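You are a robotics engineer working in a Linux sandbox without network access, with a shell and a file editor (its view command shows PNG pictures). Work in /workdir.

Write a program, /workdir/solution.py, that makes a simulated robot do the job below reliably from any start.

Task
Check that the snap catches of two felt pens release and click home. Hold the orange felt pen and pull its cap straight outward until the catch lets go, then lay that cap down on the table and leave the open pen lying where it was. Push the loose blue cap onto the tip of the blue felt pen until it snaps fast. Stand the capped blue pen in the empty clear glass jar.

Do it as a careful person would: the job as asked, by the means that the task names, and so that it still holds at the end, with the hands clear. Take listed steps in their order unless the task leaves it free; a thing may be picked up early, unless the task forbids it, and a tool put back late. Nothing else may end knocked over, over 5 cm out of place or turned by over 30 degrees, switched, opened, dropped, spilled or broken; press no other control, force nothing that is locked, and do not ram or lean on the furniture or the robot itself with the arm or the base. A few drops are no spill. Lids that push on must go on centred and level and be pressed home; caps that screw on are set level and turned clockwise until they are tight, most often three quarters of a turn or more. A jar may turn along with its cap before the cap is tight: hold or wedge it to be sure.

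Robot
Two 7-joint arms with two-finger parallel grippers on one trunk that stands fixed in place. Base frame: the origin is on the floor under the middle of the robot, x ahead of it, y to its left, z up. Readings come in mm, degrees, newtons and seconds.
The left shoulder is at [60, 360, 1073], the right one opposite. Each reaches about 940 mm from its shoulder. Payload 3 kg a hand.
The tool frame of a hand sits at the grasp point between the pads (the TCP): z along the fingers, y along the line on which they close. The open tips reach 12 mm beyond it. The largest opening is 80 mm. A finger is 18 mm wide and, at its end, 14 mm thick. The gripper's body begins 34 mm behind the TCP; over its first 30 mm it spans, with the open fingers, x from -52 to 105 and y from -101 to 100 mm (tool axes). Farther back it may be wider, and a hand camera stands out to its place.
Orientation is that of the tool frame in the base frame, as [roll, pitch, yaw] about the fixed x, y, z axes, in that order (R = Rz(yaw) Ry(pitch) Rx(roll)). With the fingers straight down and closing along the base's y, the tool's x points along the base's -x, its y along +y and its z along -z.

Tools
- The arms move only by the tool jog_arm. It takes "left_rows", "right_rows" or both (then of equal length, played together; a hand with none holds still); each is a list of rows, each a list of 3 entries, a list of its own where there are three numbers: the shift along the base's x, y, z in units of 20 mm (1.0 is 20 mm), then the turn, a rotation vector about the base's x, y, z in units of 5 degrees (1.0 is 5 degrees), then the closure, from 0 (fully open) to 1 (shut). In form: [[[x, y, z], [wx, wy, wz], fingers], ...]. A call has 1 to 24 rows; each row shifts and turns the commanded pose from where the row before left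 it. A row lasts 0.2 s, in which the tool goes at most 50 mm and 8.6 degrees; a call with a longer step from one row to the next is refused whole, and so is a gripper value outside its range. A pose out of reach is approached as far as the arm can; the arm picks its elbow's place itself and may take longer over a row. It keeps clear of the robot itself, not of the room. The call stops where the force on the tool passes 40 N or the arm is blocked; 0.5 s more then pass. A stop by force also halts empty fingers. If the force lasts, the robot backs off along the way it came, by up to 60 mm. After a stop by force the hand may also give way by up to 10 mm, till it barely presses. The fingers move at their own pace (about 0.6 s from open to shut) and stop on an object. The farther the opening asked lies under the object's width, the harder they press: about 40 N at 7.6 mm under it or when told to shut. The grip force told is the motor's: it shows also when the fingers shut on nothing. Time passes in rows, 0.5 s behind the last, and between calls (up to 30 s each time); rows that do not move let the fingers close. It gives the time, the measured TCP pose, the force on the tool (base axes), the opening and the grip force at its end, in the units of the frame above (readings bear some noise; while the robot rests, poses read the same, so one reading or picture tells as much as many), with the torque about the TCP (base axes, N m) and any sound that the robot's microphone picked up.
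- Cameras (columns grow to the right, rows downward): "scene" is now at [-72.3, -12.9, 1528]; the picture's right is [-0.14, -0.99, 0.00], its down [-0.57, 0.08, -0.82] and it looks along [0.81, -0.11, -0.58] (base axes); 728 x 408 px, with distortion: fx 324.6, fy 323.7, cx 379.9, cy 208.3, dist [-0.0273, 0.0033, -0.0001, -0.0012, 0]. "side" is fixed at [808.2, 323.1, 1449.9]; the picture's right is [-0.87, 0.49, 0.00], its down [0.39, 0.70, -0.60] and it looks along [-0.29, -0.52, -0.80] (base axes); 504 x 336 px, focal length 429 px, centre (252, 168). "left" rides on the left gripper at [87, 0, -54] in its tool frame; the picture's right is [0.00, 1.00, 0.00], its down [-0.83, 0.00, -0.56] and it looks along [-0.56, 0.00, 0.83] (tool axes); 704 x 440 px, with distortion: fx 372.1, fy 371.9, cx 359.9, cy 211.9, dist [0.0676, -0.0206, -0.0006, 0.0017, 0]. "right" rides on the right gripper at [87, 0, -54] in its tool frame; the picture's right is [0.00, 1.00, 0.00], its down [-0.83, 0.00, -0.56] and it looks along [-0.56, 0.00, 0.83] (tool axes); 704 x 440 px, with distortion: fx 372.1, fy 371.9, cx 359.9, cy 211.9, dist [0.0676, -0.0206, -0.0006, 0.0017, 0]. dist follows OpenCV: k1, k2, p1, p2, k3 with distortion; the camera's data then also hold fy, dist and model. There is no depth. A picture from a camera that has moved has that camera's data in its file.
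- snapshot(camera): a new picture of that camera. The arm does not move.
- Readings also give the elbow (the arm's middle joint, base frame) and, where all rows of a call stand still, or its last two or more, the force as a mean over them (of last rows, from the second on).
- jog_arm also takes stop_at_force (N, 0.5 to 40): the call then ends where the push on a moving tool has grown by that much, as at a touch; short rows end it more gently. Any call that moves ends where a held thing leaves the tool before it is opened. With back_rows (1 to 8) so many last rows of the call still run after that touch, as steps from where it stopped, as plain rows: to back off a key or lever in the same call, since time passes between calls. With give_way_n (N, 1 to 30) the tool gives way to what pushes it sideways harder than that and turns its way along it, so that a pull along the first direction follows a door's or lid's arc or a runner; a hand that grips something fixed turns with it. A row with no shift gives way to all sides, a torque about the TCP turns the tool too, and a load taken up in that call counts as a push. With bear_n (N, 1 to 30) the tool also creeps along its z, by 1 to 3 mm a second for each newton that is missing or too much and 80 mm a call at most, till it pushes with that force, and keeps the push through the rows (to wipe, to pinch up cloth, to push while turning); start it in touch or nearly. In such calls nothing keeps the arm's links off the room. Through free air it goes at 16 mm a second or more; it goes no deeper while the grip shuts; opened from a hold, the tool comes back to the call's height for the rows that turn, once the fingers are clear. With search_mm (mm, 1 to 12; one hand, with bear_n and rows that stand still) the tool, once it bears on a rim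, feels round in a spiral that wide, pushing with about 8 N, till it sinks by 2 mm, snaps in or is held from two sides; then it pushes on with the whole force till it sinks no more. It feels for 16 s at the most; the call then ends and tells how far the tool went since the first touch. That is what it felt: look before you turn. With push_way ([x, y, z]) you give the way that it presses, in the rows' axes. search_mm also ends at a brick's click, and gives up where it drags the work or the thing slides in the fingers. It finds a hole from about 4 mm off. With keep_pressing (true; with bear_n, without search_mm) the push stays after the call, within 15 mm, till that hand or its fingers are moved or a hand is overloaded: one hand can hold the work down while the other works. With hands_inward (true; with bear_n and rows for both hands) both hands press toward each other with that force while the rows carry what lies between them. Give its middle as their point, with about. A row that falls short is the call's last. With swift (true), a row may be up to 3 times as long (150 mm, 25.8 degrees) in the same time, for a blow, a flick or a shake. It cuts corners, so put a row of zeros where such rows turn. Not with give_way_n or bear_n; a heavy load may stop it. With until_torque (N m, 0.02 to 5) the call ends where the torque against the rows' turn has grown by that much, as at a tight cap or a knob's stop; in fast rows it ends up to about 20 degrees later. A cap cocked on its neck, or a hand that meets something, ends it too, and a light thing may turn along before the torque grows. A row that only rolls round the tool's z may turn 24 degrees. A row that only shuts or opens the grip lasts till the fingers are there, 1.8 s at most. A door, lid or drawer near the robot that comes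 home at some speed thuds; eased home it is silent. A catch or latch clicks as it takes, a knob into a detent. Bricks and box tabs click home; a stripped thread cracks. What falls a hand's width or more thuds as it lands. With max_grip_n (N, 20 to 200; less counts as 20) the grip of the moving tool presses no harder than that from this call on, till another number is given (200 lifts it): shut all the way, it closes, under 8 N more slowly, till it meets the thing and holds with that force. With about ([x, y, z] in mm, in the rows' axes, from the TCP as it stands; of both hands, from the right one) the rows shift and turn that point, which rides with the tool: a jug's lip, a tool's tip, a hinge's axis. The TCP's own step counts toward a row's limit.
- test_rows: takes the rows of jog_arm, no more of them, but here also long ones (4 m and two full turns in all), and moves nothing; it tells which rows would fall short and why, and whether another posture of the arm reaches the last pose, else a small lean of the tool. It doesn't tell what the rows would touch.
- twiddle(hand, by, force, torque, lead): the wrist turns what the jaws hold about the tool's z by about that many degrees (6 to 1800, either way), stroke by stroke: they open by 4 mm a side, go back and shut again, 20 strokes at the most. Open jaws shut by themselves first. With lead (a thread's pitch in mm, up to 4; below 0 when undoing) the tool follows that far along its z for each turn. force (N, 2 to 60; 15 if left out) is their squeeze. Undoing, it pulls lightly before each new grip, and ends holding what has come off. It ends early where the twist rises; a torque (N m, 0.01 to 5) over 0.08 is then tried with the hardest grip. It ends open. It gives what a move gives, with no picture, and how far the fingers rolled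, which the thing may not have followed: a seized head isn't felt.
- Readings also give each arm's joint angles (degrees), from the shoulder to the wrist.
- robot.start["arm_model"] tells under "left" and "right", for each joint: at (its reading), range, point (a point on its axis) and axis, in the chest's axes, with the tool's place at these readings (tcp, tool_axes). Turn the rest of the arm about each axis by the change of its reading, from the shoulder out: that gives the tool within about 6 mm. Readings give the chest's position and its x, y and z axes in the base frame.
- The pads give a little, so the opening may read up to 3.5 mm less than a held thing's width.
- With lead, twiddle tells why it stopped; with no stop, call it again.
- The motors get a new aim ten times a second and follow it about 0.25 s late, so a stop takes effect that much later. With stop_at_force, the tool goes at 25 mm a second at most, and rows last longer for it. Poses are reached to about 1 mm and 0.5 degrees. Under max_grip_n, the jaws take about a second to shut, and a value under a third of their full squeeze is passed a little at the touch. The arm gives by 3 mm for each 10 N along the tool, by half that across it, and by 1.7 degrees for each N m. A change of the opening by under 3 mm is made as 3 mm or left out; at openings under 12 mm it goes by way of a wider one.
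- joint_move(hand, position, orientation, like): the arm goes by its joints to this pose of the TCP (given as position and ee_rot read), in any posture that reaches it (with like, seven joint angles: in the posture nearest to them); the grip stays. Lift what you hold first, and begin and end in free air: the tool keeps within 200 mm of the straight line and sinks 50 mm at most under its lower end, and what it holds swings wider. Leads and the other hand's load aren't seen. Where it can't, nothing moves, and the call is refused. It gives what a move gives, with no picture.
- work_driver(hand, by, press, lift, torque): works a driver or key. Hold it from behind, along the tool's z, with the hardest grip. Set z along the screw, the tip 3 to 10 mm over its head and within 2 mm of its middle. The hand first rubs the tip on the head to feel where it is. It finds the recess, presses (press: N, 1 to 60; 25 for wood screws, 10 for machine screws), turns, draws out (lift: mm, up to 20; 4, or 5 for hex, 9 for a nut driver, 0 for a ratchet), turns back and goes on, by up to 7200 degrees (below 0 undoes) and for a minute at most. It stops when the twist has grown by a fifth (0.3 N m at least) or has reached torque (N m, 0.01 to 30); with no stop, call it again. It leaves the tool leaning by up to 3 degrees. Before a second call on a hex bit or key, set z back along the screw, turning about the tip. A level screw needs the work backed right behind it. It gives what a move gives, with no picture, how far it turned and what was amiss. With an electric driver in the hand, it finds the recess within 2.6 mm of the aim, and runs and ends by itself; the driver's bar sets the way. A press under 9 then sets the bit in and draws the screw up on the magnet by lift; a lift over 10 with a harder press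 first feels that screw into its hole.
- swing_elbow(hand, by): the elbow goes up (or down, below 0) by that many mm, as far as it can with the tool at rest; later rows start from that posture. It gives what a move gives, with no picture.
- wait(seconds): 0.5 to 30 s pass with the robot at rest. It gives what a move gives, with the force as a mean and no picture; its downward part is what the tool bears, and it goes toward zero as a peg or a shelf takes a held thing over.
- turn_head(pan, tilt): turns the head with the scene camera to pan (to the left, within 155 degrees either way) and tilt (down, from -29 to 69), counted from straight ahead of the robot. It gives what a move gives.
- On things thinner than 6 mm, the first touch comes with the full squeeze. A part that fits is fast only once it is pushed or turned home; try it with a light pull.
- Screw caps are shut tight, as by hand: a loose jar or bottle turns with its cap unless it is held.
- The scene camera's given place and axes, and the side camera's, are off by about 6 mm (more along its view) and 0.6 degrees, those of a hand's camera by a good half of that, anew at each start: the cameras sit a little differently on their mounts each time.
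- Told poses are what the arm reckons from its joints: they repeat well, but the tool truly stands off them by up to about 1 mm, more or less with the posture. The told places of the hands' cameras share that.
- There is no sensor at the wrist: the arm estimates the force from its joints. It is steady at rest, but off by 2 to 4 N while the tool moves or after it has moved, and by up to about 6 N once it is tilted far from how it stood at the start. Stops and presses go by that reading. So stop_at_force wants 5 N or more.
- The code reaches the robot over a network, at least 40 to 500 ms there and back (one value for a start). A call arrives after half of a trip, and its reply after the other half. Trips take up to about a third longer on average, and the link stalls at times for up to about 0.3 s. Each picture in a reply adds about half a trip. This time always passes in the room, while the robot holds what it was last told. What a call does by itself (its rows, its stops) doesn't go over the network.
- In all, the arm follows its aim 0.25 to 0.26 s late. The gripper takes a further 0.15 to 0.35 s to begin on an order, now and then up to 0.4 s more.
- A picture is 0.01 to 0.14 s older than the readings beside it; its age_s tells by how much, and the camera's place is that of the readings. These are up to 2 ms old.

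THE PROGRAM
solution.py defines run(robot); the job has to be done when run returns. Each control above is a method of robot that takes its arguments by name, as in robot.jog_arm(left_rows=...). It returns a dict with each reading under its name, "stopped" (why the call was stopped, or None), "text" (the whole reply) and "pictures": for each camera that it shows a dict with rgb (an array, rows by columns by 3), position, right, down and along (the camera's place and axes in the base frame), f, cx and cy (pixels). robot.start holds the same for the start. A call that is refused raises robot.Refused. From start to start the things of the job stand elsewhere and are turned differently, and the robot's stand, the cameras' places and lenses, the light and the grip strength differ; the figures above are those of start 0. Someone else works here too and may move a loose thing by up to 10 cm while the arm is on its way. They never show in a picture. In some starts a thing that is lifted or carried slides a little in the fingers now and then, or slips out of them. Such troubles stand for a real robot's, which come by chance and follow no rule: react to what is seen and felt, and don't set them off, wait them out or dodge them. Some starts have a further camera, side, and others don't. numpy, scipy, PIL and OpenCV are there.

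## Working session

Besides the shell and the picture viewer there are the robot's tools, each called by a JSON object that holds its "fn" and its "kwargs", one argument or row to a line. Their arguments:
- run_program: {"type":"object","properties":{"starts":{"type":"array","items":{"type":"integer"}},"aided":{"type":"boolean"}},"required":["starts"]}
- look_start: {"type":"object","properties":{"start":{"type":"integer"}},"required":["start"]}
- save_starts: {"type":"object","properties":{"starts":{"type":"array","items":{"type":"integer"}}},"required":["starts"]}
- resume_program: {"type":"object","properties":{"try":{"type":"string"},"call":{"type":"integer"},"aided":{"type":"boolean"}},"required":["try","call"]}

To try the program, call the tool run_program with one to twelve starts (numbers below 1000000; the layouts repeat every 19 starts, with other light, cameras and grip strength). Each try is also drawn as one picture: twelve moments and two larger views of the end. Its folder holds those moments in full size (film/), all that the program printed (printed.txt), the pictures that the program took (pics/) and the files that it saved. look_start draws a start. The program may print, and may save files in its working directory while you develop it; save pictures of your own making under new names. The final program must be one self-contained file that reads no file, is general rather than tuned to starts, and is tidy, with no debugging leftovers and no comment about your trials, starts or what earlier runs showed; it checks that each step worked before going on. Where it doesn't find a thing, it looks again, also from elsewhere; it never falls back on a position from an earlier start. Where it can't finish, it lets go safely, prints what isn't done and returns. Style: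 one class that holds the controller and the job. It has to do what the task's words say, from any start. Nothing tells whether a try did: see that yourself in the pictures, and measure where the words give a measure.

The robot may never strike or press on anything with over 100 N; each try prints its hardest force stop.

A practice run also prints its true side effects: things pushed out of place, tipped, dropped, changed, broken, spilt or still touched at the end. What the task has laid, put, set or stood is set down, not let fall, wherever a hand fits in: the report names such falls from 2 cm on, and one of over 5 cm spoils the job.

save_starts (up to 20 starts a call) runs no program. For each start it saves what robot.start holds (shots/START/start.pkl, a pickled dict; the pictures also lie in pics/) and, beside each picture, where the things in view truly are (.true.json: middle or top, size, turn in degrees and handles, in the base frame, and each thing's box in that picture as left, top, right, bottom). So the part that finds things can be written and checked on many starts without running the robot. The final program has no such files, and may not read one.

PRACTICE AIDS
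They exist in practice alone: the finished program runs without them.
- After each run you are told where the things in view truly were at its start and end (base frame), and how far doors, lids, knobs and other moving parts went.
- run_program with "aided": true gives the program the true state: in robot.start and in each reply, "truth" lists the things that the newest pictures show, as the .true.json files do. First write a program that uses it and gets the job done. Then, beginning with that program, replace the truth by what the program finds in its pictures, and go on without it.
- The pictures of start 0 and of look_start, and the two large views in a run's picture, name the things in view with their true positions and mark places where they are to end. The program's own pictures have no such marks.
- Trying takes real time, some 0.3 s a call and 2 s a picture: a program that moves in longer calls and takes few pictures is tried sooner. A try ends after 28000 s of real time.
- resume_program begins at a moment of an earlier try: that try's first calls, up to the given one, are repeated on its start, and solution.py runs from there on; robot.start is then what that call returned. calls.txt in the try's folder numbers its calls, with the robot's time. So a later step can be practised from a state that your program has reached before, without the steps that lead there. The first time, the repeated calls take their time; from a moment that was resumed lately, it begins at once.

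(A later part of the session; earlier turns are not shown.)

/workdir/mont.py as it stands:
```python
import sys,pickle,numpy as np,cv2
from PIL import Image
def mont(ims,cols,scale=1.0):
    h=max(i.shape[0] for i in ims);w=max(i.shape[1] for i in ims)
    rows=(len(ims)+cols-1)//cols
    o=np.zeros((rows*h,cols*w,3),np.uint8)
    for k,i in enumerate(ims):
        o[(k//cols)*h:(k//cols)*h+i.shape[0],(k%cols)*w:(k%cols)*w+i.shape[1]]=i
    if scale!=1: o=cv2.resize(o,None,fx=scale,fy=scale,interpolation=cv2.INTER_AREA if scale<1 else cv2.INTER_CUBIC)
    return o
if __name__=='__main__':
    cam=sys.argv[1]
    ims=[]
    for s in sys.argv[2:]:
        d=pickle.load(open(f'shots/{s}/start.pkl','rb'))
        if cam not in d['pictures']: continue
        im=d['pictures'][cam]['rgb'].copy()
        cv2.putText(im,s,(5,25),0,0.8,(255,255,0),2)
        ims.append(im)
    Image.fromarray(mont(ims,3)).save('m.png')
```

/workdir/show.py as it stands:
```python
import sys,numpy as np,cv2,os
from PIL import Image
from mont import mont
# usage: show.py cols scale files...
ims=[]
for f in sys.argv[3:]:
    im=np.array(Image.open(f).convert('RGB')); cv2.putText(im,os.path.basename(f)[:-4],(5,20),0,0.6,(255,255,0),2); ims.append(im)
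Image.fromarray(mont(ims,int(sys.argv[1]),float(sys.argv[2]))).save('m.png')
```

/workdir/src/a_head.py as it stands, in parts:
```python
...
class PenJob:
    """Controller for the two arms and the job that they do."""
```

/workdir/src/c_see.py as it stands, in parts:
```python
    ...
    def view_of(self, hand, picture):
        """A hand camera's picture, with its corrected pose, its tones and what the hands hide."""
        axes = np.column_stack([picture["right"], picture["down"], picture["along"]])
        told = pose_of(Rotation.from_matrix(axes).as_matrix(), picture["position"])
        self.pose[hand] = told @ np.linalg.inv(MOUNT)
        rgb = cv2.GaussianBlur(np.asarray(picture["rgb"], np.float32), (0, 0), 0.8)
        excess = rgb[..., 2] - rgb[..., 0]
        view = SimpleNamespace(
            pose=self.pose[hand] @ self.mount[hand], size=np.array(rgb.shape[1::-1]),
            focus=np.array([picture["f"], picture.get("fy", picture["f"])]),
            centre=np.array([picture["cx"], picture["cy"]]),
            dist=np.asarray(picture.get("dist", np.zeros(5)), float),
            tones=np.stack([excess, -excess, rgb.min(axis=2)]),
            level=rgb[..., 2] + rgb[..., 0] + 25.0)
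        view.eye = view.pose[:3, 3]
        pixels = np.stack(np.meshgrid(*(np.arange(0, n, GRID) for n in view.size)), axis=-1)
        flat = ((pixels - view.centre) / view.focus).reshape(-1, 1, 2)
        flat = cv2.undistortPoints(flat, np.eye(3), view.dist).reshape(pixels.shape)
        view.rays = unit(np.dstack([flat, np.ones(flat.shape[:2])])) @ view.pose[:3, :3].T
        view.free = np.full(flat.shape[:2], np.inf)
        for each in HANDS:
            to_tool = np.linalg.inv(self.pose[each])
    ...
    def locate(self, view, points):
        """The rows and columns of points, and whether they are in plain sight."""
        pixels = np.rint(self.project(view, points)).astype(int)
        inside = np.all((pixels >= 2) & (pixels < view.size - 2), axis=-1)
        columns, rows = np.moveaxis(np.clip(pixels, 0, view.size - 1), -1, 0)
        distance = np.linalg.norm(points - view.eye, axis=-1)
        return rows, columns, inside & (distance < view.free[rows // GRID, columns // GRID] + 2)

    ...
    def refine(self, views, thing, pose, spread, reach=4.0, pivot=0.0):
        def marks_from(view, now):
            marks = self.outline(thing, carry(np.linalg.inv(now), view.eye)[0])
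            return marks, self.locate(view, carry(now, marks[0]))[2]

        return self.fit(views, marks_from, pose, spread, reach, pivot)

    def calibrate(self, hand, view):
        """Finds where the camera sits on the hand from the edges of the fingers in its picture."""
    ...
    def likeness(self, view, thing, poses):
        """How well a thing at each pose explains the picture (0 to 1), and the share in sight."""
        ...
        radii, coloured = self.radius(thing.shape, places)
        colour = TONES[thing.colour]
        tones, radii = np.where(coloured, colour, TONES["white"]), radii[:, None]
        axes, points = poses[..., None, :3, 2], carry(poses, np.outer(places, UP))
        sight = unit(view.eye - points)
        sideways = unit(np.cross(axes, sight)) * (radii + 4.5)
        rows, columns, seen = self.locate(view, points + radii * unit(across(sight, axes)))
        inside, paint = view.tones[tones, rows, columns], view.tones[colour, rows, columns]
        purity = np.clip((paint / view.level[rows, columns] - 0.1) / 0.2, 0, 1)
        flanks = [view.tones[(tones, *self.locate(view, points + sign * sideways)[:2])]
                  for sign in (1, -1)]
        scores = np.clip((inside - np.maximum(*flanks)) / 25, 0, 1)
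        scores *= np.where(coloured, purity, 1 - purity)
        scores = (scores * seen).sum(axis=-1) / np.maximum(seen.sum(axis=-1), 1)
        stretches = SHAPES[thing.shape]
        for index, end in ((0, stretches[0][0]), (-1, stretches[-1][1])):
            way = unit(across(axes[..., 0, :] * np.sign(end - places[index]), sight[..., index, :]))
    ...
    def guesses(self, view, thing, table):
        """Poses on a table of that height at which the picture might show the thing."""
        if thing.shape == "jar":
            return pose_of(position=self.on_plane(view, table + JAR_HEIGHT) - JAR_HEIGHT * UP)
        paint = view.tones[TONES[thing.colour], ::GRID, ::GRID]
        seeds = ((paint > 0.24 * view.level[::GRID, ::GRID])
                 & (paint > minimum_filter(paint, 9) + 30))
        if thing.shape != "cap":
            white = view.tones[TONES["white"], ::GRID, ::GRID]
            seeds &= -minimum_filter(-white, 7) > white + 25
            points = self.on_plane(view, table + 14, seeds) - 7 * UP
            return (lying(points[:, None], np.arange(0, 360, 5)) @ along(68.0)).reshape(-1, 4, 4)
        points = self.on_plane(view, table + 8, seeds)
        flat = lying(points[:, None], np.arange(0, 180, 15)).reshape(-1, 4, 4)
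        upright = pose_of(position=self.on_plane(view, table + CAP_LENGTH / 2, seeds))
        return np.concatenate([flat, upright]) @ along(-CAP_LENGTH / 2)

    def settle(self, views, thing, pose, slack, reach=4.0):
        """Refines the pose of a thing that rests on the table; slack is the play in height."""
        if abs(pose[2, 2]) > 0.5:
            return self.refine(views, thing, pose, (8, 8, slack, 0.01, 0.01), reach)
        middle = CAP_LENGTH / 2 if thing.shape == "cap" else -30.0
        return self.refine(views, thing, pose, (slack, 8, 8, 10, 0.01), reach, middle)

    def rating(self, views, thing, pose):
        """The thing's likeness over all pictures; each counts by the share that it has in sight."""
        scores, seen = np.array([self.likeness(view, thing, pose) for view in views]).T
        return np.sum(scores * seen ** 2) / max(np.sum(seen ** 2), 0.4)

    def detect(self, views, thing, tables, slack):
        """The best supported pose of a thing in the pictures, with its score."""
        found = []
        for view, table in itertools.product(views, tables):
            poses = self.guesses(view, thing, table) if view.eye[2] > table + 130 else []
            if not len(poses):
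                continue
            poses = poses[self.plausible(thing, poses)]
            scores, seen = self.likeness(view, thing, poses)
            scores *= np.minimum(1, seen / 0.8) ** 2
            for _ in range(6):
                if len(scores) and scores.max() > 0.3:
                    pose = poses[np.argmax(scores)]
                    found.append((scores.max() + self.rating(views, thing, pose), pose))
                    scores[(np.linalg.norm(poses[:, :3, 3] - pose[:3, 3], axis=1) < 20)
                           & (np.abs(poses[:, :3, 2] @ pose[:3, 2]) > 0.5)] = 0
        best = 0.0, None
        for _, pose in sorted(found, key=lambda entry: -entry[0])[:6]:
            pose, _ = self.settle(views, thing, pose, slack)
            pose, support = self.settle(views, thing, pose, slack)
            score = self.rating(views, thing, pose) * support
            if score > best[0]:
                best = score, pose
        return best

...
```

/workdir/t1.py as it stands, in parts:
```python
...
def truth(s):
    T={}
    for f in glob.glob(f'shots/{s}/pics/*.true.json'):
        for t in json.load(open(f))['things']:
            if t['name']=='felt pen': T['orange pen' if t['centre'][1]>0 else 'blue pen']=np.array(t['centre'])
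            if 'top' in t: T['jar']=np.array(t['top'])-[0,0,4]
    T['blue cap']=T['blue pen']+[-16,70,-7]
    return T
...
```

View /workdir/m.png

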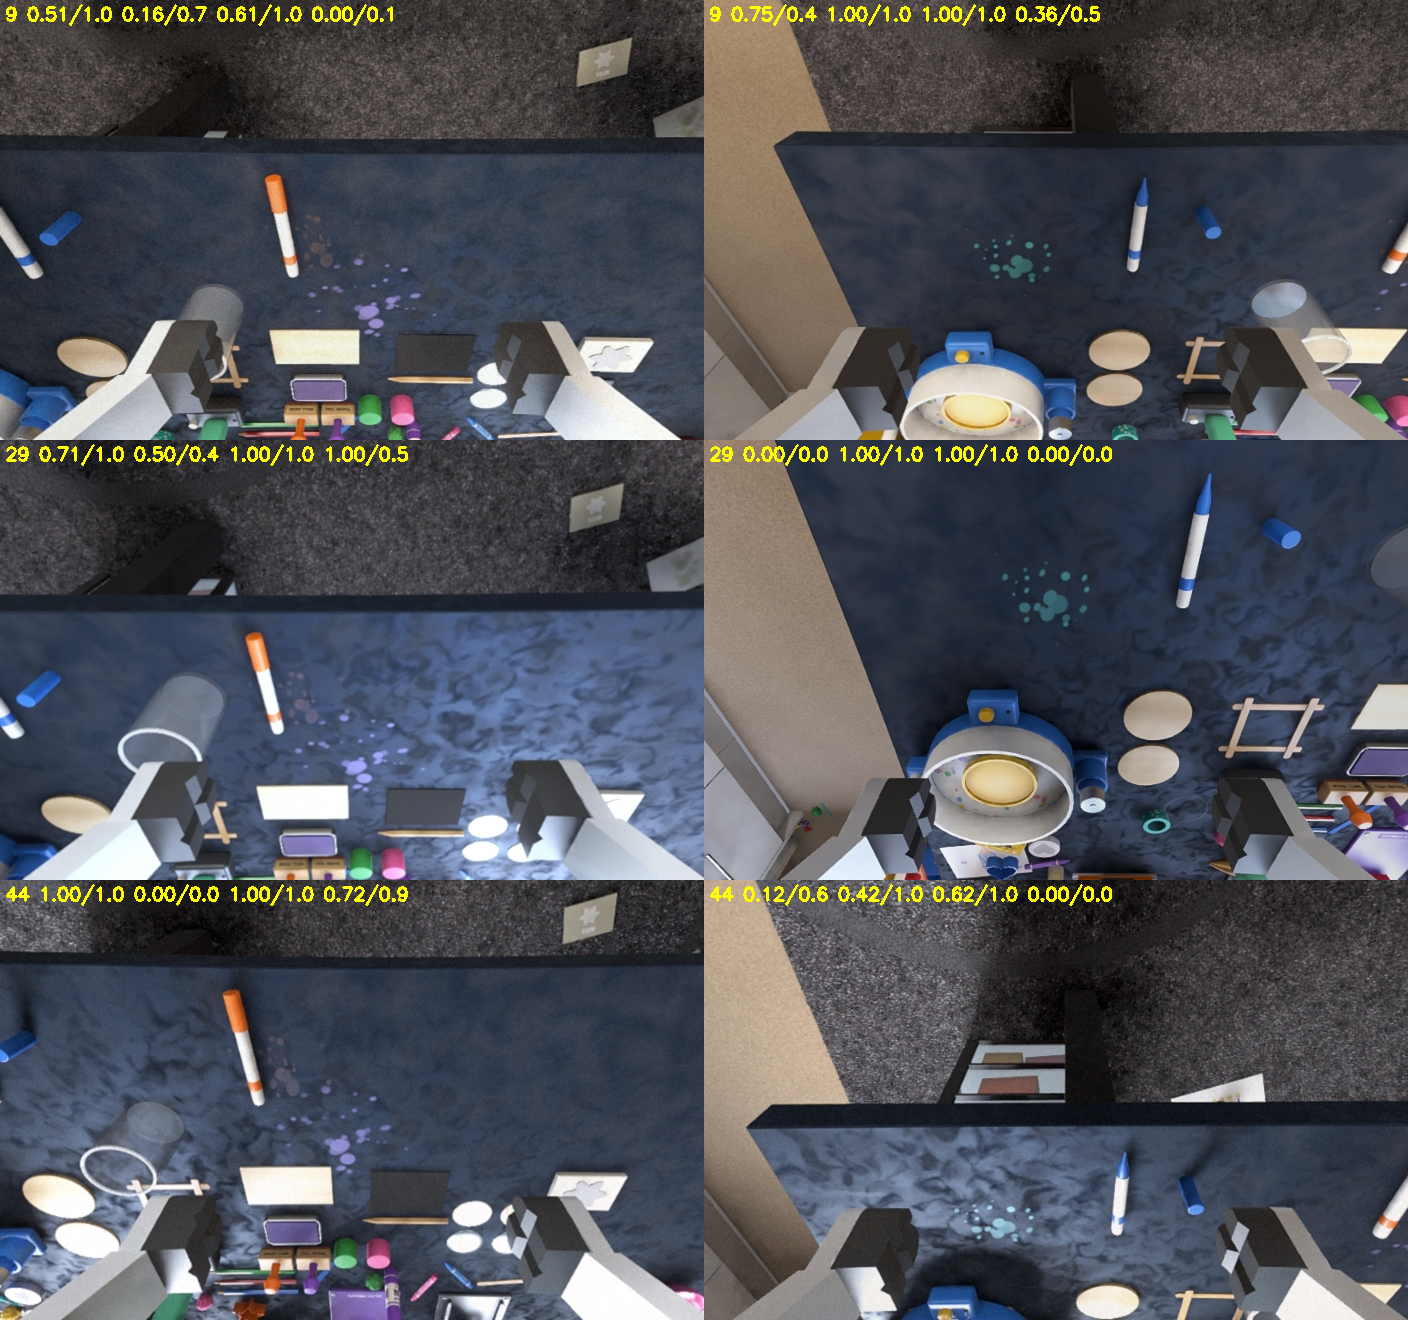

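```bash
cd /workdir; cat > t3.py <<'E'
import sys
from t1 import *
C=[];Tb=[];Bd=[];Ob=[]
for s in range(60):
    d=pickle.load(open(f'shots/{s}/start.pkl','rb'));T=truth(s)
    j=PenJob(NS(start=d));ok=[j.calibrate(h,j.view_of(h,d['pictures'][h])) for h in HANDS]
    for h in HANDS:
        v=j.view_of(h,d['pictures'][h]); im=cv2.GaussianBlur(np.array(d['pictures'][h]['rgb']).astype(np.float32),(0,0),0.8)
        def at(p):
            r,c,ok=j.locate(v,np.array([p]))
            return im[r[0],c[0]] if ok[0] else None
        c=at(T['blue cap']+[0,0,16]);t=at(T['blue cap']+[0,-35,0])
        if c is not None and t is not None: C.append(c);Tb.append(t)
        for n,L in(('blue pen',Bd),('orange pen',Ob)):
            b=at(T[n]+[36.5,0,7])
            if b is not None:L.append(b)
for n,a in(('cap',C),('table',Tb),('band',Bd),('oband',Ob)):
    a=np.array(a);print(n,len(a),np.percentile(a,[2,10,50,90,98],axis=0).round().tolist())
    print('  b/r',np.percentile(a[:,2]/a[:,0],[2,10,50,90,98]).round(2),' b-1.6r',np.percentile(a[:,2]-1.6*a[:,0],[2,10,50,90,98]).round(),' norm',np.percentile((a[:,2]-1.6*a[:,0])/(a[:,2]+a[:,0]+25),[2,10,50,90,98]).round(2),'onorm',np.percentile((a[:,0]-a[:,2])/(a[:,2]+a[:,0]+25),[2,10,50,90,98]).round(2))
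E
python3 t3.py
```

```text
cap 78 [[12.0, 35.0, 70.0], [13.0, 40.0, 79.0], [23.0, 58.0, 106.0], [33.0, 75.0, 143.0], [46.0, 91.0, 168.0]]
  b/r [3.66 4.19 4.93 6.16 6.94]  b-1.6r [ 44.  55.  70.  97. 106.]  norm [0.36 0.43 0.47 0.52 0.54] onorm [-0.6  -0.59 -0.56 -0.53 -0.47]
table 78 [[26.0, 34.0, 46.0], [30.0, 37.0, 50.0], [44.0, 54.0, 70.0], [63.0, 75.0, 99.0], [75.0, 85.0, 111.0]]
  b/r [1.31 1.45 1.61 1.79 1.9 ]  b-1.6r [-19.  -9.   1.   9.  12.]  norm [-0.11 -0.05  0.    0.06  0.08] onorm [-0.25 -0.24 -0.19 -0.15 -0.11]
band 74 [[40.0, 72.0, 126.0], [52.0, 86.0, 152.0], [73.0, 120.0, 194.0], [135.0, 164.0, 240.0], [172.0, 207.0, 252.0]]
  b/r [1.22 1.61 2.57 3.37 3.74]  b-1.6r [-67.   1.  65. 100. 118.]  norm [-0.17  0.    0.25  0.36  0.4 ] onorm [-0.52 -0.49 -0.4  -0.22 -0.09]
oband 75 [[155.0, 81.0, 38.0], [194.0, 108.0, 53.0], [237.0, 137.0, 94.0], [254.0, 184.0, 148.0], [254.0, 219.0, 198.0]]
  b/r [0.19 0.24 0.41 0.66 0.8 ]  b-1.6r [-339. -323. -274. -202. -170.]  norm [-1.07 -0.99 -0.78 -0.53 -0.42] onorm [0.11 0.19 0.39 0.55 0.61]
```

```bash
cd /workdir; python3 - <<'E'
s=open('src/c_see.py').read()
s=s.replace('''        excess = rgb[..., 2] - rgb[..., 0]
''','''        red, _, blue = np.moveaxis(rgb, -1, 0)
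''').replace("tones=np.stack([excess, -excess, rgb.min(axis=2)]),\n            level=rgb[..., 2] + rgb[..., 0] + 25.0)","tones=np.stack([blue - 1.6 * red, red - blue, rgb.min(axis=2)]), level=blue + red + 25.0)")
s=s.replace("purity = np.clip((paint / view.level[rows, columns] - 0.1) / 0.2, 0, 1)","purity = np.clip((paint / view.level[rows, columns] - 0.08) / 0.15, 0, 1)")
s=s.replace("paint > 0.24 * view.level","paint > 0.18 * view.level")
a=s.index("    def rating(self"); b=s.index("    def detect(")
s=s[:a]+'''    def rating(self, views, thing, pose):
        """How well the pictures bear out a pose (0 to 1), allowing for each camera's own error."""
        total = weight = 0.0
        for view in views:
            if self.likeness(view, thing, pose)[1] > 0.3:
                play = 0.012 * np.linalg.norm(pose[:3, 3] - view.eye)
                own, support = self.refine([view], thing, pose, (play, play, play, 1, 1), play)
                score, seen = self.likeness(view, thing, own)
                total, weight = total + score * support * seen ** 2, weight + seen ** 2
        return total / max(weight, 0.4)

'''+s[b:]
s=s.replace("found.append((scores.max() + self.rating(views, thing, pose), pose))","""shown = sum(np.prod(self.likeness(other, thing, pose)) for other in views)
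                    found.append((scores.max() + 0.3 * shown, view, pose))""")
s=s.replace('''        for _, pose in sorted(found, key=lambda entry: -entry[0])[:6]:
            pose, _ = self.settle(views, thing, pose, slack)
            pose, support = self.settle(views, thing, pose, slack)
            score = self.rating(views, thing, pose) * support
''','''        for _, view, pose in sorted(found, key=lambda entry: -entry[0])[:8]:
            pose, _ = self.settle([view], thing, pose, slack)
            score = self.rating(views, thing, pose)
''')
open('src/c_see.py','w').write(s)
E
(python3 t1.py 0 30 > o1.txt &  python3 t1.py 30 60 > o2.txt; wait); cat o1.txt o2.txt | grep -v '^[0-9]*  [0-9.]*s$'
```

```text
2  | orange pen vis 0.0 sc 0.34 [429.2  96.8 154.7] | blue pen vis 0.0 sc 0.23 [465.2 526.8 125.2] | blue cap vis 0.0 sc 0.59 [770.2 230.2   8. ] | jar vis 0.0 sc 0.21 [382. 387.   0.] 16.5s
3  | jar vis 0.4 sc 0.22 [ 6.570e+01  3.375e+02 -2.000e-01] 5.5s
4  | blue pen vis 1.0 sc 0.77 [-11.5  -7.4  20.6] | blue cap vis 1.0 sc 0.77 [-4.  -9.   7.9] 3.5s
6  | blue pen vis 1.0 sc 0.36 [318.  362.6  71. ] 4.4s
14  | blue cap vis 1.0 sc 1.00 [-6.7 -5.6  7.9] 4.5s
15  | blue pen vis 1.0 sc 0.27 [  86.4 -160.4   99.1] 5.6s
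19  | blue pen vis 1.0 sc 0.97 [-5.4 -0.5  9.5] 6.8s
21  | orange pen vis 0.0 sc 0.24 [ 514.1 -130.8  149.4] | blue cap vis 0.0 sc 0.55 [464.4 281.8   7.9] 19.6s
24  | blue pen vis 1.0 sc 0.64 [ 14.8   3.8 -13.6] 3.6s
25  | blue pen vis 1.0 sc 0.15 [  88.5 -164.9   97.3] | jar vis 0.5 sc 0.53 [ 0.6 -1.9  0. ] 3.7s
26  | blue pen vis 1.0 sc 0.08 [ 211.7 -198.3   -0.6] 4.6s
28  | blue cap vis 1.0 sc 1.00 [-5.4 -6.4  7.9] 5.0s
29  | orange pen vis 1.0 sc 0.61 [291.4 -45.3  70.7] 6.2s
orange pen 27 [-0.63  0.08  1.12  0.99] [2.48 1.49 2.49 0.02]
blue pen 21 [ 1.07 -0.01 -0.83  0.95] [1.71 1.87 1.83 0.09]
blue cap 25 [ 0.73 -0.31 -0.    0.94] [2.02 1.79 0.04 0.09]
jar 21 [-0.82  0.54  0.24  0.91] [2.35 1.64 0.2  0.14]
33  | blue pen vis 1.0 sc 0.65 [-10.3  -3.6  12.4] | jar vis 0.3 sc 0.29 [-22.5  67.7  -0.1] 4.1s
34  | blue pen vis 1.0 sc 0.97 [  8.1   3.9 -10. ] | blue cap vis 1.0 sc 0.64 [ 272.3 -365.     8.1] 4.6s
36  | blue pen vis 1.0 sc 0.97 [ 14.8   3.4 -13.3] | blue cap vis 1.0 sc 0.62 [ 221.5 -298.8    8. ] | jar vis 0.6 sc 0.16 [304.4 554.4  -0. ] 6.0s
40  | orange pen vis 0.0 sc 0.24 [387.2  58.8 162.1] | blue pen vis 0.0 sc 0.29 [416.7 481.1 139.8] | blue cap vis 0.0 sc 0.50 [496.4 255.9   8.1] 18.4s
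43  | orange pen vis 1.0 sc 1.00 [  8.6  -3.8 -11. ] | jar vis 0.5 sc 0.53 [-0.3 -1.   0. ] 4.3s
44  | orange pen vis 1.0 sc 0.90 [-6.3  1.4 10.2] | blue pen vis 1.0 sc 0.18 [313.  -53.2  34.2] 4.1s
49  | orange pen vis 1.0 sc 0.98 [-5.1 -7.8  5.7] 5.6s
50  | blue pen vis 1.0 sc 0.15 [ 497.8 -118.1  -91.4] 4.7s
51  | blue pen vis 1.0 sc 0.59 [ 0.9 -3.8 -1.2] 4.3s
52  | blue pen vis 1.0 sc 0.22 [ 298.8 -249.1  -72.1] 5.6s
53  | blue cap vis 1.0 sc 0.55 [ 342.3 -418.5    8.1] 5.9s
54  | blue pen vis 1.0 sc 0.16 [ 195.9 -220.7   14.2] | blue cap vis 1.0 sc 0.73 [ 293.5 -374.6    7.9] 4.0s
55  | blue cap vis 1.0 sc 1.00 [-3.7 -7.7  8. ] 5.1s
56  | blue pen vis 1.0 sc 0.14 [  12.1 -111.5  135.4] 3.9s
58  | blue pen vis 1.0 sc 0.48 [ 0.3  3.4 -0.7] 4.0s
59  | blue cap vis 0.0 sc 0.45 [447.2 288.7   7.9] 17.2s
orange pen 25 [-0.16  0.59  1.07  0.96] [2.54 2.4  3.17 0.08]
blue pen 20 [ 0.93 -0.92 -0.51  0.89] [2.2  1.92 2.78 0.16]
blue cap 23 [ 0.5  -0.56 -0.    0.95] [1.61 1.63 0.04 0.07]
jar 23 [-0.81 -0.32  0.31  0.93] [1.14 1.58 0.2  0.12]
```

```bash
cd /workdir; sed -i 's/blue - 1.6 \* red/blue - 1.3 * red/' src/c_see.py
(python3 t1.py 0 30 > o1.txt &  python3 t1.py 30 60 > o2.txt; wait); cat o1.txt o2.txt | grep -v '^[0-9]*  [0-9.]*s$'
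```

```text
2  | orange pen vis 0.0 sc 0.34 [429.2  96.8 154.7] | blue pen vis 0.0 sc 0.23 [486.4 532.5 114. ] | blue cap vis 0.0 sc 0.45 [438.4 522.3   8. ] | jar vis 0.0 sc 0.21 [382. 387.   0.] 18.2s
3  | blue cap vis 1.0 sc 1.00 [ 4.655e+02 -4.598e+02  1.000e-01] | jar vis 0.4 sc 0.22 [ 6.570e+01  3.375e+02 -2.000e-01] 5.8s
4  | blue pen vis 1.0 sc 1.00 [-4.2 -4.2 10.6] 3.7s
10  | blue pen vis 1.0 sc 0.94 [-6.6 -4.5 10.3] 6.4s
11  | blue cap vis 1.0 sc 0.82 [ 265.3 -357.5    7.8] 7.0s
14  | blue cap vis 1.0 sc 1.00 [-8.8 -6.6  8.2] 5.1s
19  | blue pen vis 1.0 sc 0.97 [-5.  -0.5  9.1] 8.0s
21  | orange pen vis 0.0 sc 0.24 [ 514.1 -130.8  149.4] | blue pen vis 0.0 sc 0.20 [ 393.3 -112.8 -121.2] | blue cap vis 0.0 sc 0.50 [449.6 283.7   7.9] 23.7s
24  | blue pen vis 1.0 sc 0.95 [ 15.1   3.8 -13.8] 4.4s
25  | blue pen vis 1.0 sc 0.93 [ 16.2  -0.3 -11.1] | jar vis 0.5 sc 0.53 [ 0.6 -1.9  0. ] 4.6s
28  | blue cap vis 1.0 sc 1.00 [-5.2 -6.5  7.9] 5.7s
29  | orange pen vis 1.0 sc 0.61 [291.4 -45.3  70.7] 7.7s
orange pen 27 [-0.63  0.08  1.12  0.99] [2.48 1.49 2.49 0.02]
blue pen 23 [ 0.87  0.06 -0.79  0.96] [1.44 1.9  1.7  0.06]
blue cap 24 [ 1.09 -0.46 -0.01  0.97] [1.93 1.85 0.04 0.08]
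jar 21 [-0.82  0.54  0.24  0.91] [2.35 1.64 0.2  0.14]
33  | jar vis 0.3 sc 0.29 [-22.5  67.7  -0.1] 4.5s
34  | blue pen vis 1.0 sc 0.97 [  8.2   3.9 -10.1] | blue cap vis 1.0 sc 0.72 [ 297. -377.    8.] 4.8s
36  | blue pen vis 1.0 sc 0.97 [-6.4 -5.  10.9] | blue cap vis 1.0 sc 0.87 [-4.7 -6.5  8.1] | jar vis 0.6 sc 0.16 [304.4 554.4  -0. ] 6.1s
40  | orange pen vis 0.0 sc 0.24 [387.2  58.8 162.1] | blue pen vis 0.0 sc 0.32 [441.7 489.5 128.8] | blue cap vis 0.0 sc 0.32 [461.5 274.9   8. ] 19.4s
43  | orange pen vis 1.0 sc 1.00 [  8.6  -3.8 -11. ] | jar vis 0.5 sc 0.53 [-0.3 -1.   0. ] 4.8s
44  | orange pen vis 1.0 sc 0.90 [-6.3  1.4 10.2] | blue pen vis 1.0 sc 0.36 [ 3.5  2.8 -1.4] 4.6s
49  | orange pen vis 1.0 sc 0.98 [-5.1 -7.8  5.7] 6.6s
50  | blue pen vis 1.0 sc 0.53 [ 1.1 -0.8 -2.8] 5.5s
51  | blue pen vis 1.0 sc 0.82 [-11.5  -5.6  12.9] 5.4s
53  | blue cap vis 1.0 sc 0.50 [-1.9 -0.7  0. ] 7.0s
54  | blue cap vis 1.0 sc 0.62 [ 319.5 -392.2    7.9] 4.8s
55  | blue cap vis 1.0 sc 1.00 [-3.7 -8.5  8.2] 6.1s
59  | blue cap vis 0.0 sc 0.50 [467.4 279.2   8. ] 19.7s
orange pen 25 [-0.16  0.59  1.07  0.96] [2.54 2.4  3.17 0.08]
blue pen 25 [ 0.66 -0.72 -0.32  0.9 ] [2.34 2.07 2.86 0.16]
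blue cap 24 [ 0.47 -0.53 -0.01  0.96] [1.64 1.47 0.04 0.11]
jar 23 [-0.81 -0.32  0.31  0.93] [1.14 1.58 0.2  0.12]
```

```bash
cd /workdir; python3 - <<'E'
import pickle,numpy as np
for s in range(0,40,3):
    d=pickle.load(open(f'shots/{s}/start.pkl','rb'))
    print(s,d['chest position'],d['left_position'],d['right_position'],d['left_opening'],np.round(d['arm_model']['left']['joints'][1]['point'],1) if 'joints' in d['arm_model']['left'] else '')
print(d['arm_model']['left'])
E
ls runs/004_start9 runs/004_start9/pics; cat runs/004_start9/printed.txt | cut -c1-260 | tail -60
```

```text
0 [-0.2, -0.1, 1072.9] [526.6, 129.8, 967.6] [510.4, -223.7, 999.5] 79.9 
3 [0.1, -0.2, 1073.2] [603.9, 203.1, 993.2] [533.1, -371.3, 1038.0] 80.0 
6 [-0.0, -0.2, 1073.0] [619.0, 315.6, 998.2] [489.1, -169.5, 964.7] 80.1 
9 [-0.0, 0.0, 1073.0] [499.3, 230.2, 1000.7] [498.7, -234.1, 1016.0] 80.1 
12 [-0.1, 0.0, 1072.9] [507.5, 173.6, 978.3] [550.0, -267.5, 949.6] 80.2 
15 [-0.1, -0.0, 1072.9] [638.6, 166.5, 978.8] [530.8, -266.5, 1009.4] 79.9 
18 [0.1, 0.0, 1073.0] [541.3, 232.9, 962.6] [652.9, -144.1, 1013.6] 80.0 
21 [0.1, -0.2, 1072.9] [520.4, 283.4, 983.8] [654.5, -211.6, 1018.7] 79.9 
24 [-0.0, 0.0, 1073.1] [611.2, 301.7, 941.0] [501.4, -189.4, 963.3] 80.0 
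27 [0.0, -0.0, 1073.1] [622.6, 248.8, 943.8] [621.1, -243.3, 965.2] 79.9 
30 [0.1, -0.1, 1072.9] [622.6, 308.5, 946.9] [654.1, -211.0, 968.7] 79.9 
33 [0.0, 0.0, 1072.9] [495.4, 179.3, 994.8] [488.7, -259.1, 993.9] 80.1 
36 [-0.1, -0.2, 1073.2] [632.4, 269.6, 1032.1] [470.1, -281.2, 1044.9] 80.0 
39 [-0.1, -0.0, 1072.9] [466.4, 227.9, 1035.1] [519.9, -180.6, 988.1] 80.0 
{'at': [9.25, -18.47, 8.49, 143.92, 3.3, 54.43, 15.32], 'range': [[-164.0, 164.0], [-99.0, 99.0], [-164.0, 164.0], [6.0, 174.0], [-164.0, 164.0], [-33.0, 179.0], [-209.0, 119.0]], 'point': [[60.0, 360.0, 0.0], [60.0, 360.0, 0.0], [-38.8, 376.1, 299.7], [35.6, 351.6, 325.6], [381.6, 251.5, 169.1], [381.6, 251.5, 169.1], [466.4, 228.1, 62.0]], 'axis': [[0.0, 0.0, -1.0], [0.1607, 0.987, 0.0], [0.3128, -0.0509, -0.9485], [0.2972, 0.9537, 0.0468], [-0.784, 0.2158, 0.582], [0.2654, 0.9641, 0.0], [0.0004, -0.0001, 1.0]], 'slides': [False, False, False, False, False, False, False], 'tcp': [466.4, 228.1, -38.0], 'tool_axes': [[-1.0, 0.0011, 0.0004], [0.0011, 1.0, 0.0001], [-0.0004, 0.0001, -1.0]]}
runs/004_start9:
calls.txt
film
film.png
pics
printed.txt
snap001_right.pkl
snap002_left.pkl
snap003_left.pkl
snap004_left.pkl
snap005_left.pkl
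snap006_left.pkl
snap007_left.pkl
snap008_right.pkl
snap009_left.pkl
snap010_right.pkl
snap011_left.pkl
snap012_right.pkl
snap013_left.pkl
snap014_right.pkl
snap015_left.pkl
snap016_right.pkl
snap017_left.pkl
snap018_right.pkl
solution.py

runs/004_start9/pics:
000_left.json
000_left.png
000_right.json
000_right.png
000_scene.json
000_scene.png
000_side.json
000_side.png
004_right.json
004_right.png
010_left.json
010_left.png
012_left.json
012_left.png
014_left.json
014_left.png
016_left.json
016_left.png
019_left.json
019_left.png
023_left.json
023_left.png
024_right.json
024_right.png
026_left.json
026_left.png
027_right.json
027_right.png
045_left.json
045_left.png
046_right.json
046_right.png
073_left.json
073_left.png
074_right.json
074_right.png
103_left.json
103_left.png
104_right.json
104_right.png
135_left.json
135_left.png
136_right.json
136_right.png
left at [636.7  27.6 924.7] err [ 0.9 -0.3 -0.3] 0.2 F [-2.7, 0.8, -2.0] q [-28.4, 46.2, 62.7, 124.9, 24.0, -10.4, -29.6] t 80.8
 t 82.5 L [643.3, 14.3, 911.9] [-2.4, 1.7, -1.8] 15.6 R [681.0, -56.2, 854.3] [-0.1, 0.7, 0.2] 12.2 {}
 t 83.8 L [646.3, 7.6, 905.5] [-6.2, 2.5, -1.1] 15.6 R [682.2, -57.4, 854.8] [2.6, -0.4, 0.2] 12.2 {}
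 t 84.9 L [647.0, 5.4, 903.8] [-6.6, 3.3, -1.6] 15.6 R [682.5, -57.5, 854.9] [3.1, -0.1, 0.4] 12.2 {}
 t 86.0 L [648.1, 3.6, 901.3] [-6.4, 1.1, -1.2] 15.6 R [682.7, -57.0, 855.1] [4.2, 0.6, 1.0] 12.2 {}
 t 87.1 L [649.4, 1.0, 899.2] [-6.4, 1.1, -1.4] 15.6 R [682.7, -57.1, 855.1] [3.7, 0.8, 0.7] 12.2 {}
 t 88.2 L [650.6, -1.1, 896.7] [-6.7, 1.0, -0.9] 15.6 R [682.7, -57.0, 855.1] [4.1, 0.7, 0.1] 12.2 {}
 t 89.4 L [651.4, -2.2, 896.0] [-9.0, 2.4, -0.2] 15.6 R [683.3, -58.3, 854.2] [6.2, -1.8, -1.7] 12.2 {}
 t 90.5 L [652.2, -3.4, 895.2] [-10.1, 5.0, 2.8] 15.6 R [683.9, -59.7, 853.4] [7.8, -3.2, -3.4] 12.2 {}
 t 91.5 L [653.1, -4.7, 893.8] [-13.3, 6.6, 5.4] 15.6 R [684.8, -61.1, 852.2] [10.4, -6.5, -7.5] 12.2 {}
 t 92.7 L [654.2, -6.4, 893.0] [-15.3, 7.7, 6.7] 15.6 R [685.6, -62.6, 851.6] [11.6, -6.8, -8.3] 12.2 {}
 t 93.8 L [654.7, -7.8, 891.5] [-16.6, 11.5, 9.5] 15.6 R [686.0, -64.2, 850.3] [13.2, -9.0, -11.5] 12.2 {}
 t 94.8 L [655.9, -9.4, 890.5] [-17.6, 11.3, 11.7] 15.6 R [686.7, -65.2, 849.9] [14.4, -10.1, -12.6] 12.2 {'heard': 'snap'}
    T felt pen [679.0, -51.0, 854.0] -153.0 51
    T felt pen lid [661.0, -16.0, 887.0] -83.0 50
 t 96.5 L [654.7, -7.6, 891.8] [-14.7, 7.9, 8.0] 15.6 R [685.5, -63.3, 850.8] [11.9, -8.4, -10.7] 12.2 {}
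 t 97.6 L [653.3, -6.0, 893.2] [-10.9, 4.8, 3.8] 15.6 R [684.7, -61.2, 851.9] [9.0, -5.7, -7.3] 12.2 {}
 t 98.7 L [652.7, -4.2, 894.5] [-9.1, 2.3, -0.6] 15.6 R [683.8, -59.4, 853.2] [7.2, -2.8, -3.3] 12.2 {}
 t 99.8 L [651.7, -2.9, 896.0] [-6.3, -1.3, -3.0] 15.6 R [682.9, -57.9, 854.3] [4.8, 0.2, -0.7] 12.2 {}
 t 100.9 L [650.4, -1.0, 897.1] [-2.3, -2.7, -5.4] 15.6 R [681.6, -55.7, 855.5] [2.0, 2.3, 1.8] 12.2 {}
 t 102.0 L [649.4, 0.7, 898.2] [0.4, -5.8, -8.4] 15.6 R [680.9, -53.8, 856.6] [-1.7, 5.1, 4.8] 12.2 {}
 t 103.1 L [647.9, 2.8, 899.7] [1.9, -8.2, -12.0] 15.6 R [679.4, -51.8, 857.9] [-3.5, 7.1, 8.5] 12.2 {}
 t 104.2 L [646.7, 4.3, 901.2] [4.6, -11.3, -15.3] 15.6 R [678.7, -49.8, 858.9] [-4.9, 10.5, 11.2] 12.2 {}
 t 105.3 L [644.9, 11.5, 908.6] [-2.7, -0.2, -3.3] 15.6 R [681.2, -56.5, 854.5] [0.4, -0.1, 0.2] 12.2 {'heard': 'pop'}
left at [631.4  29.5 928.2] err [ 0.1 -0.3 -0. ] 0.2 F [-1.3, -0.7, -4.1] q [-29.5, 45.6, 63.5, 126.2, 23.1, -10.7, -28.4] t 106.8
    T felt pen [673.0, -43.0, 859.0] -151.0 50
    T felt pen lid [636.0, 23.0, 924.0] -82.0 49
=== offset [ 1.60698363 -2.78329565  3.83025703] (0, 0, 0)
left at [635.1  23.6 929.1] err [ 0.3 -0.1  0.3] 0.4 F [-2.4, 1.5, -2.7] q [-27.3, 44.7, 62.0, 124.9, 23.6, -10.0, -27.9] t 107.9
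 t 109.6 L [641.6, 12.3, 918.6] [-6.6, 7.1, 4.7] 15.6 R [682.6, -60.6, 851.7] [4.6, -4.8, -5.2] 12.2 {}
 t 110.9 L [645.2, 8.4, 915.0] [-13.1, 13.3, 12.4] 15.6 R [685.0, -65.4, 848.6] [8.9, -11.7, -14.1] 12.2 {}
 t 112.0 L [645.7, 7.1, 913.5] [-12.6, 15.2, 14.4] 15.6 R [685.2, -66.7, 847.4] [9.5, -15.5, -16.0] 12.2 {}
 t 113.1 L [648.1, 6.5, 912.3] [-11.4, 15.6, 15.3] 15.6 R [684.7, -67.0, 846.5] [8.1, -15.6, -15.8] 12.2 {}
 t 114.2 L [650.6, -1.4, 902.8] [-0.2, 2.3, -3.5] 15.6 R [680.3, -56.1, 855.0] [-2.2, -1.6, 0.9] 12.2 {}
 t 115.3 L [651.3, -3.1, 901.7] [-0.5, 3.9, -1.9] 15.6 R [681.0, -57.6, 854.2] [-2.7, -2.0, 0.3] 12.2 {}
 t 116.4 L [652.4, -4.7, 900.0] [-1.0, 4.8, -1.9] 15.6 R [681.5, -58.2, 854.0] [-1.5, -3.7, -1.2] 12.2 {}
 t 117.5 L [653.6, -6.5, 898.9] [-3.8, 5.9, 1.1] 15.6 R [682.2, -59.5, 853.4] [0.7, -5.2, -1.9] 12.2 {}
 t 118.6 L [654.6, -7.5, 897.6] [-5.5, 7.6, 2.5] 15.6 R [682.6, -60.6, 852.5] [3.0, -6.0, -4.3] 12.2 {}
 t 119.7 L [655.3, -9.0, 896.7] [-6.5, 9.8, 4.4] 15.6 R [682.9, -61.9, 851.8] [3.7, -8.3, -5.7] 12.2 {}
 t 120.8 L [656.3, -10.5, 895.2] [-8.8, 11.1, 7.7] 15.6 R [683.9, -63.1, 850.6] [4.9, -9.9, -7.8] 12.2 {}
 t 121.8 L [657.0, -11.9, 894.3] [-9.0, 12.4, 8.3] 15.6 R [684.2, -64.0, 849.7] [6.3, -11.5, -9.2] 12.2 {}
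 t 123.0 L [658.8, -13.9, 893.5] [-11.2, 14.3, 10.1] 15.6 R [684.7, -65.4, 849.0] [7.1, -12.6, -11.3] 12.2 {}
 t 124.1 L [659.4, -15.1, 892.3] [-12.8, 16.0, 11.8] 15.6 R [685.1, -66.2, 847.9] [9.6, -14.3, -13.4] 12.2 {}
    T felt pen [679.0, -54.0, 853.0] -152.0 47
    T felt pen lid [663.0, -21.0, 888.0] -78.0 43
 t 125.8 L [658.1, -13.3, 893.6] [-8.4, 11.5, 8.0] 15.6 R [684.0, -64.6, 849.1] [7.4, -11.8, -11.7] 12.2 {}
 t 126.9 L [657.1, -12.0, 894.9] [-6.4, 8.6, 5.8] 15.6 R [683.1, -62.7, 849.9] [5.0, -9.8, -9.5] 12.2 {}
 t 128.0 L [655.8, -10.0, 896.3] [-5.1, 5.5, 3.1] 15.6 R [681.9, -60.5, 851.3] [2.1, -6.8, -6.5] 12.2 {}
 t 129.1 L [654.8, -8.4, 897.4] [-1.6, 3.2, 0.5] 15.6 R [681.2, -59.0, 852.3] [-0.5, -4.9, -4.0] 12.2 {}
 t 130.2 L [653.5, -6.9, 899.0] [1.7, 0.8, -4.0] 15.6 R [680.3, -57.2, 853.8] [-3.3, -1.4, -0.8] 12.2 {}
 t 131.3 L [652.1, -4.2, 901.9] [2.5, 1.0, -4.5] 15.6 R [680.2, -56.4, 853.8] [-3.0, -0.6, -0.5] 12.2 {}
 t 132.4 L [650.3, -2.1, 903.8] [2.7, -0.4, -4.7] 15.6 R [679.9, -56.0, 853.7] [-3.8, -0.4, -0.4] 12.2 {}
 t 133.5 L [648.9, 0.9, 906.5] [2.2, 0.9, -4.2] 15.6 R [679.7, -55.8, 853.9] [-3.6, -0.4, -0.7] 12.2 {}
 t 134.6 L [646.7, 3.1, 909.2] [2.6, 0.3, -2.2] 15.6 R [680.4, -56.3, 853.7] [-2.2, -0.6, -1.3] 12.2 {}
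 t 135.7 L [644.9, 5.2, 912.1] [0.0, -1.1, -3.3] 15.6 R [680.9, -56.3, 854.4] [-1.6, -1.2, -0.1] 12.2 {}
 t 136.7 L [643.2, 8.7, 914.6] [-0.9, -0.6, -4.2] 15.6 R [681.0, -56.3, 854.6] [-0.2, -0.4, -0.3] 12.2 {}
 t 137.8 L [641.3, 10.9, 916.6] [-1.7, -0.6, -3.2] 15.6 R [681.0, -56.3, 854.3] [0.2, -0.5, -0.4] 12.2 {}
left at [631.4  29.  928.6] err [ 0.1 -0.8  0.4] 0.1 F [-1.5, -0.2, -3.8] q [-29.3, 45.2, 63.2, 126.3, 22.0, -10.3, -27.2] t 139.3
    T felt pen [674.0, -45.0, 859.0] -150.0 46
    T felt pen lid [634.0, 23.0, 924.0] -77.0 43
```

```bash
cd /workdir; python3 show.py 2 1.0 runs/004_start9/pics/019_left.png runs/004_start9/pics/023_left.png runs/004_start9/pics/024_right.png runs/004_start9/pics/027_right.png runs/004_start9/pics/026_left.png runs/004_start9/pics/045_left.png; ls runs/003_start9/pics | grep png
```

```text
000_left.png
000_right.png
000_scene.png
000_side.png
002_left.png
004_left.png
007_left.png
009_left.png
013_left.png
014_right.png
017_left.png
018_right.png
034_left.png
035_right.png
052_left.png
053_right.png
```

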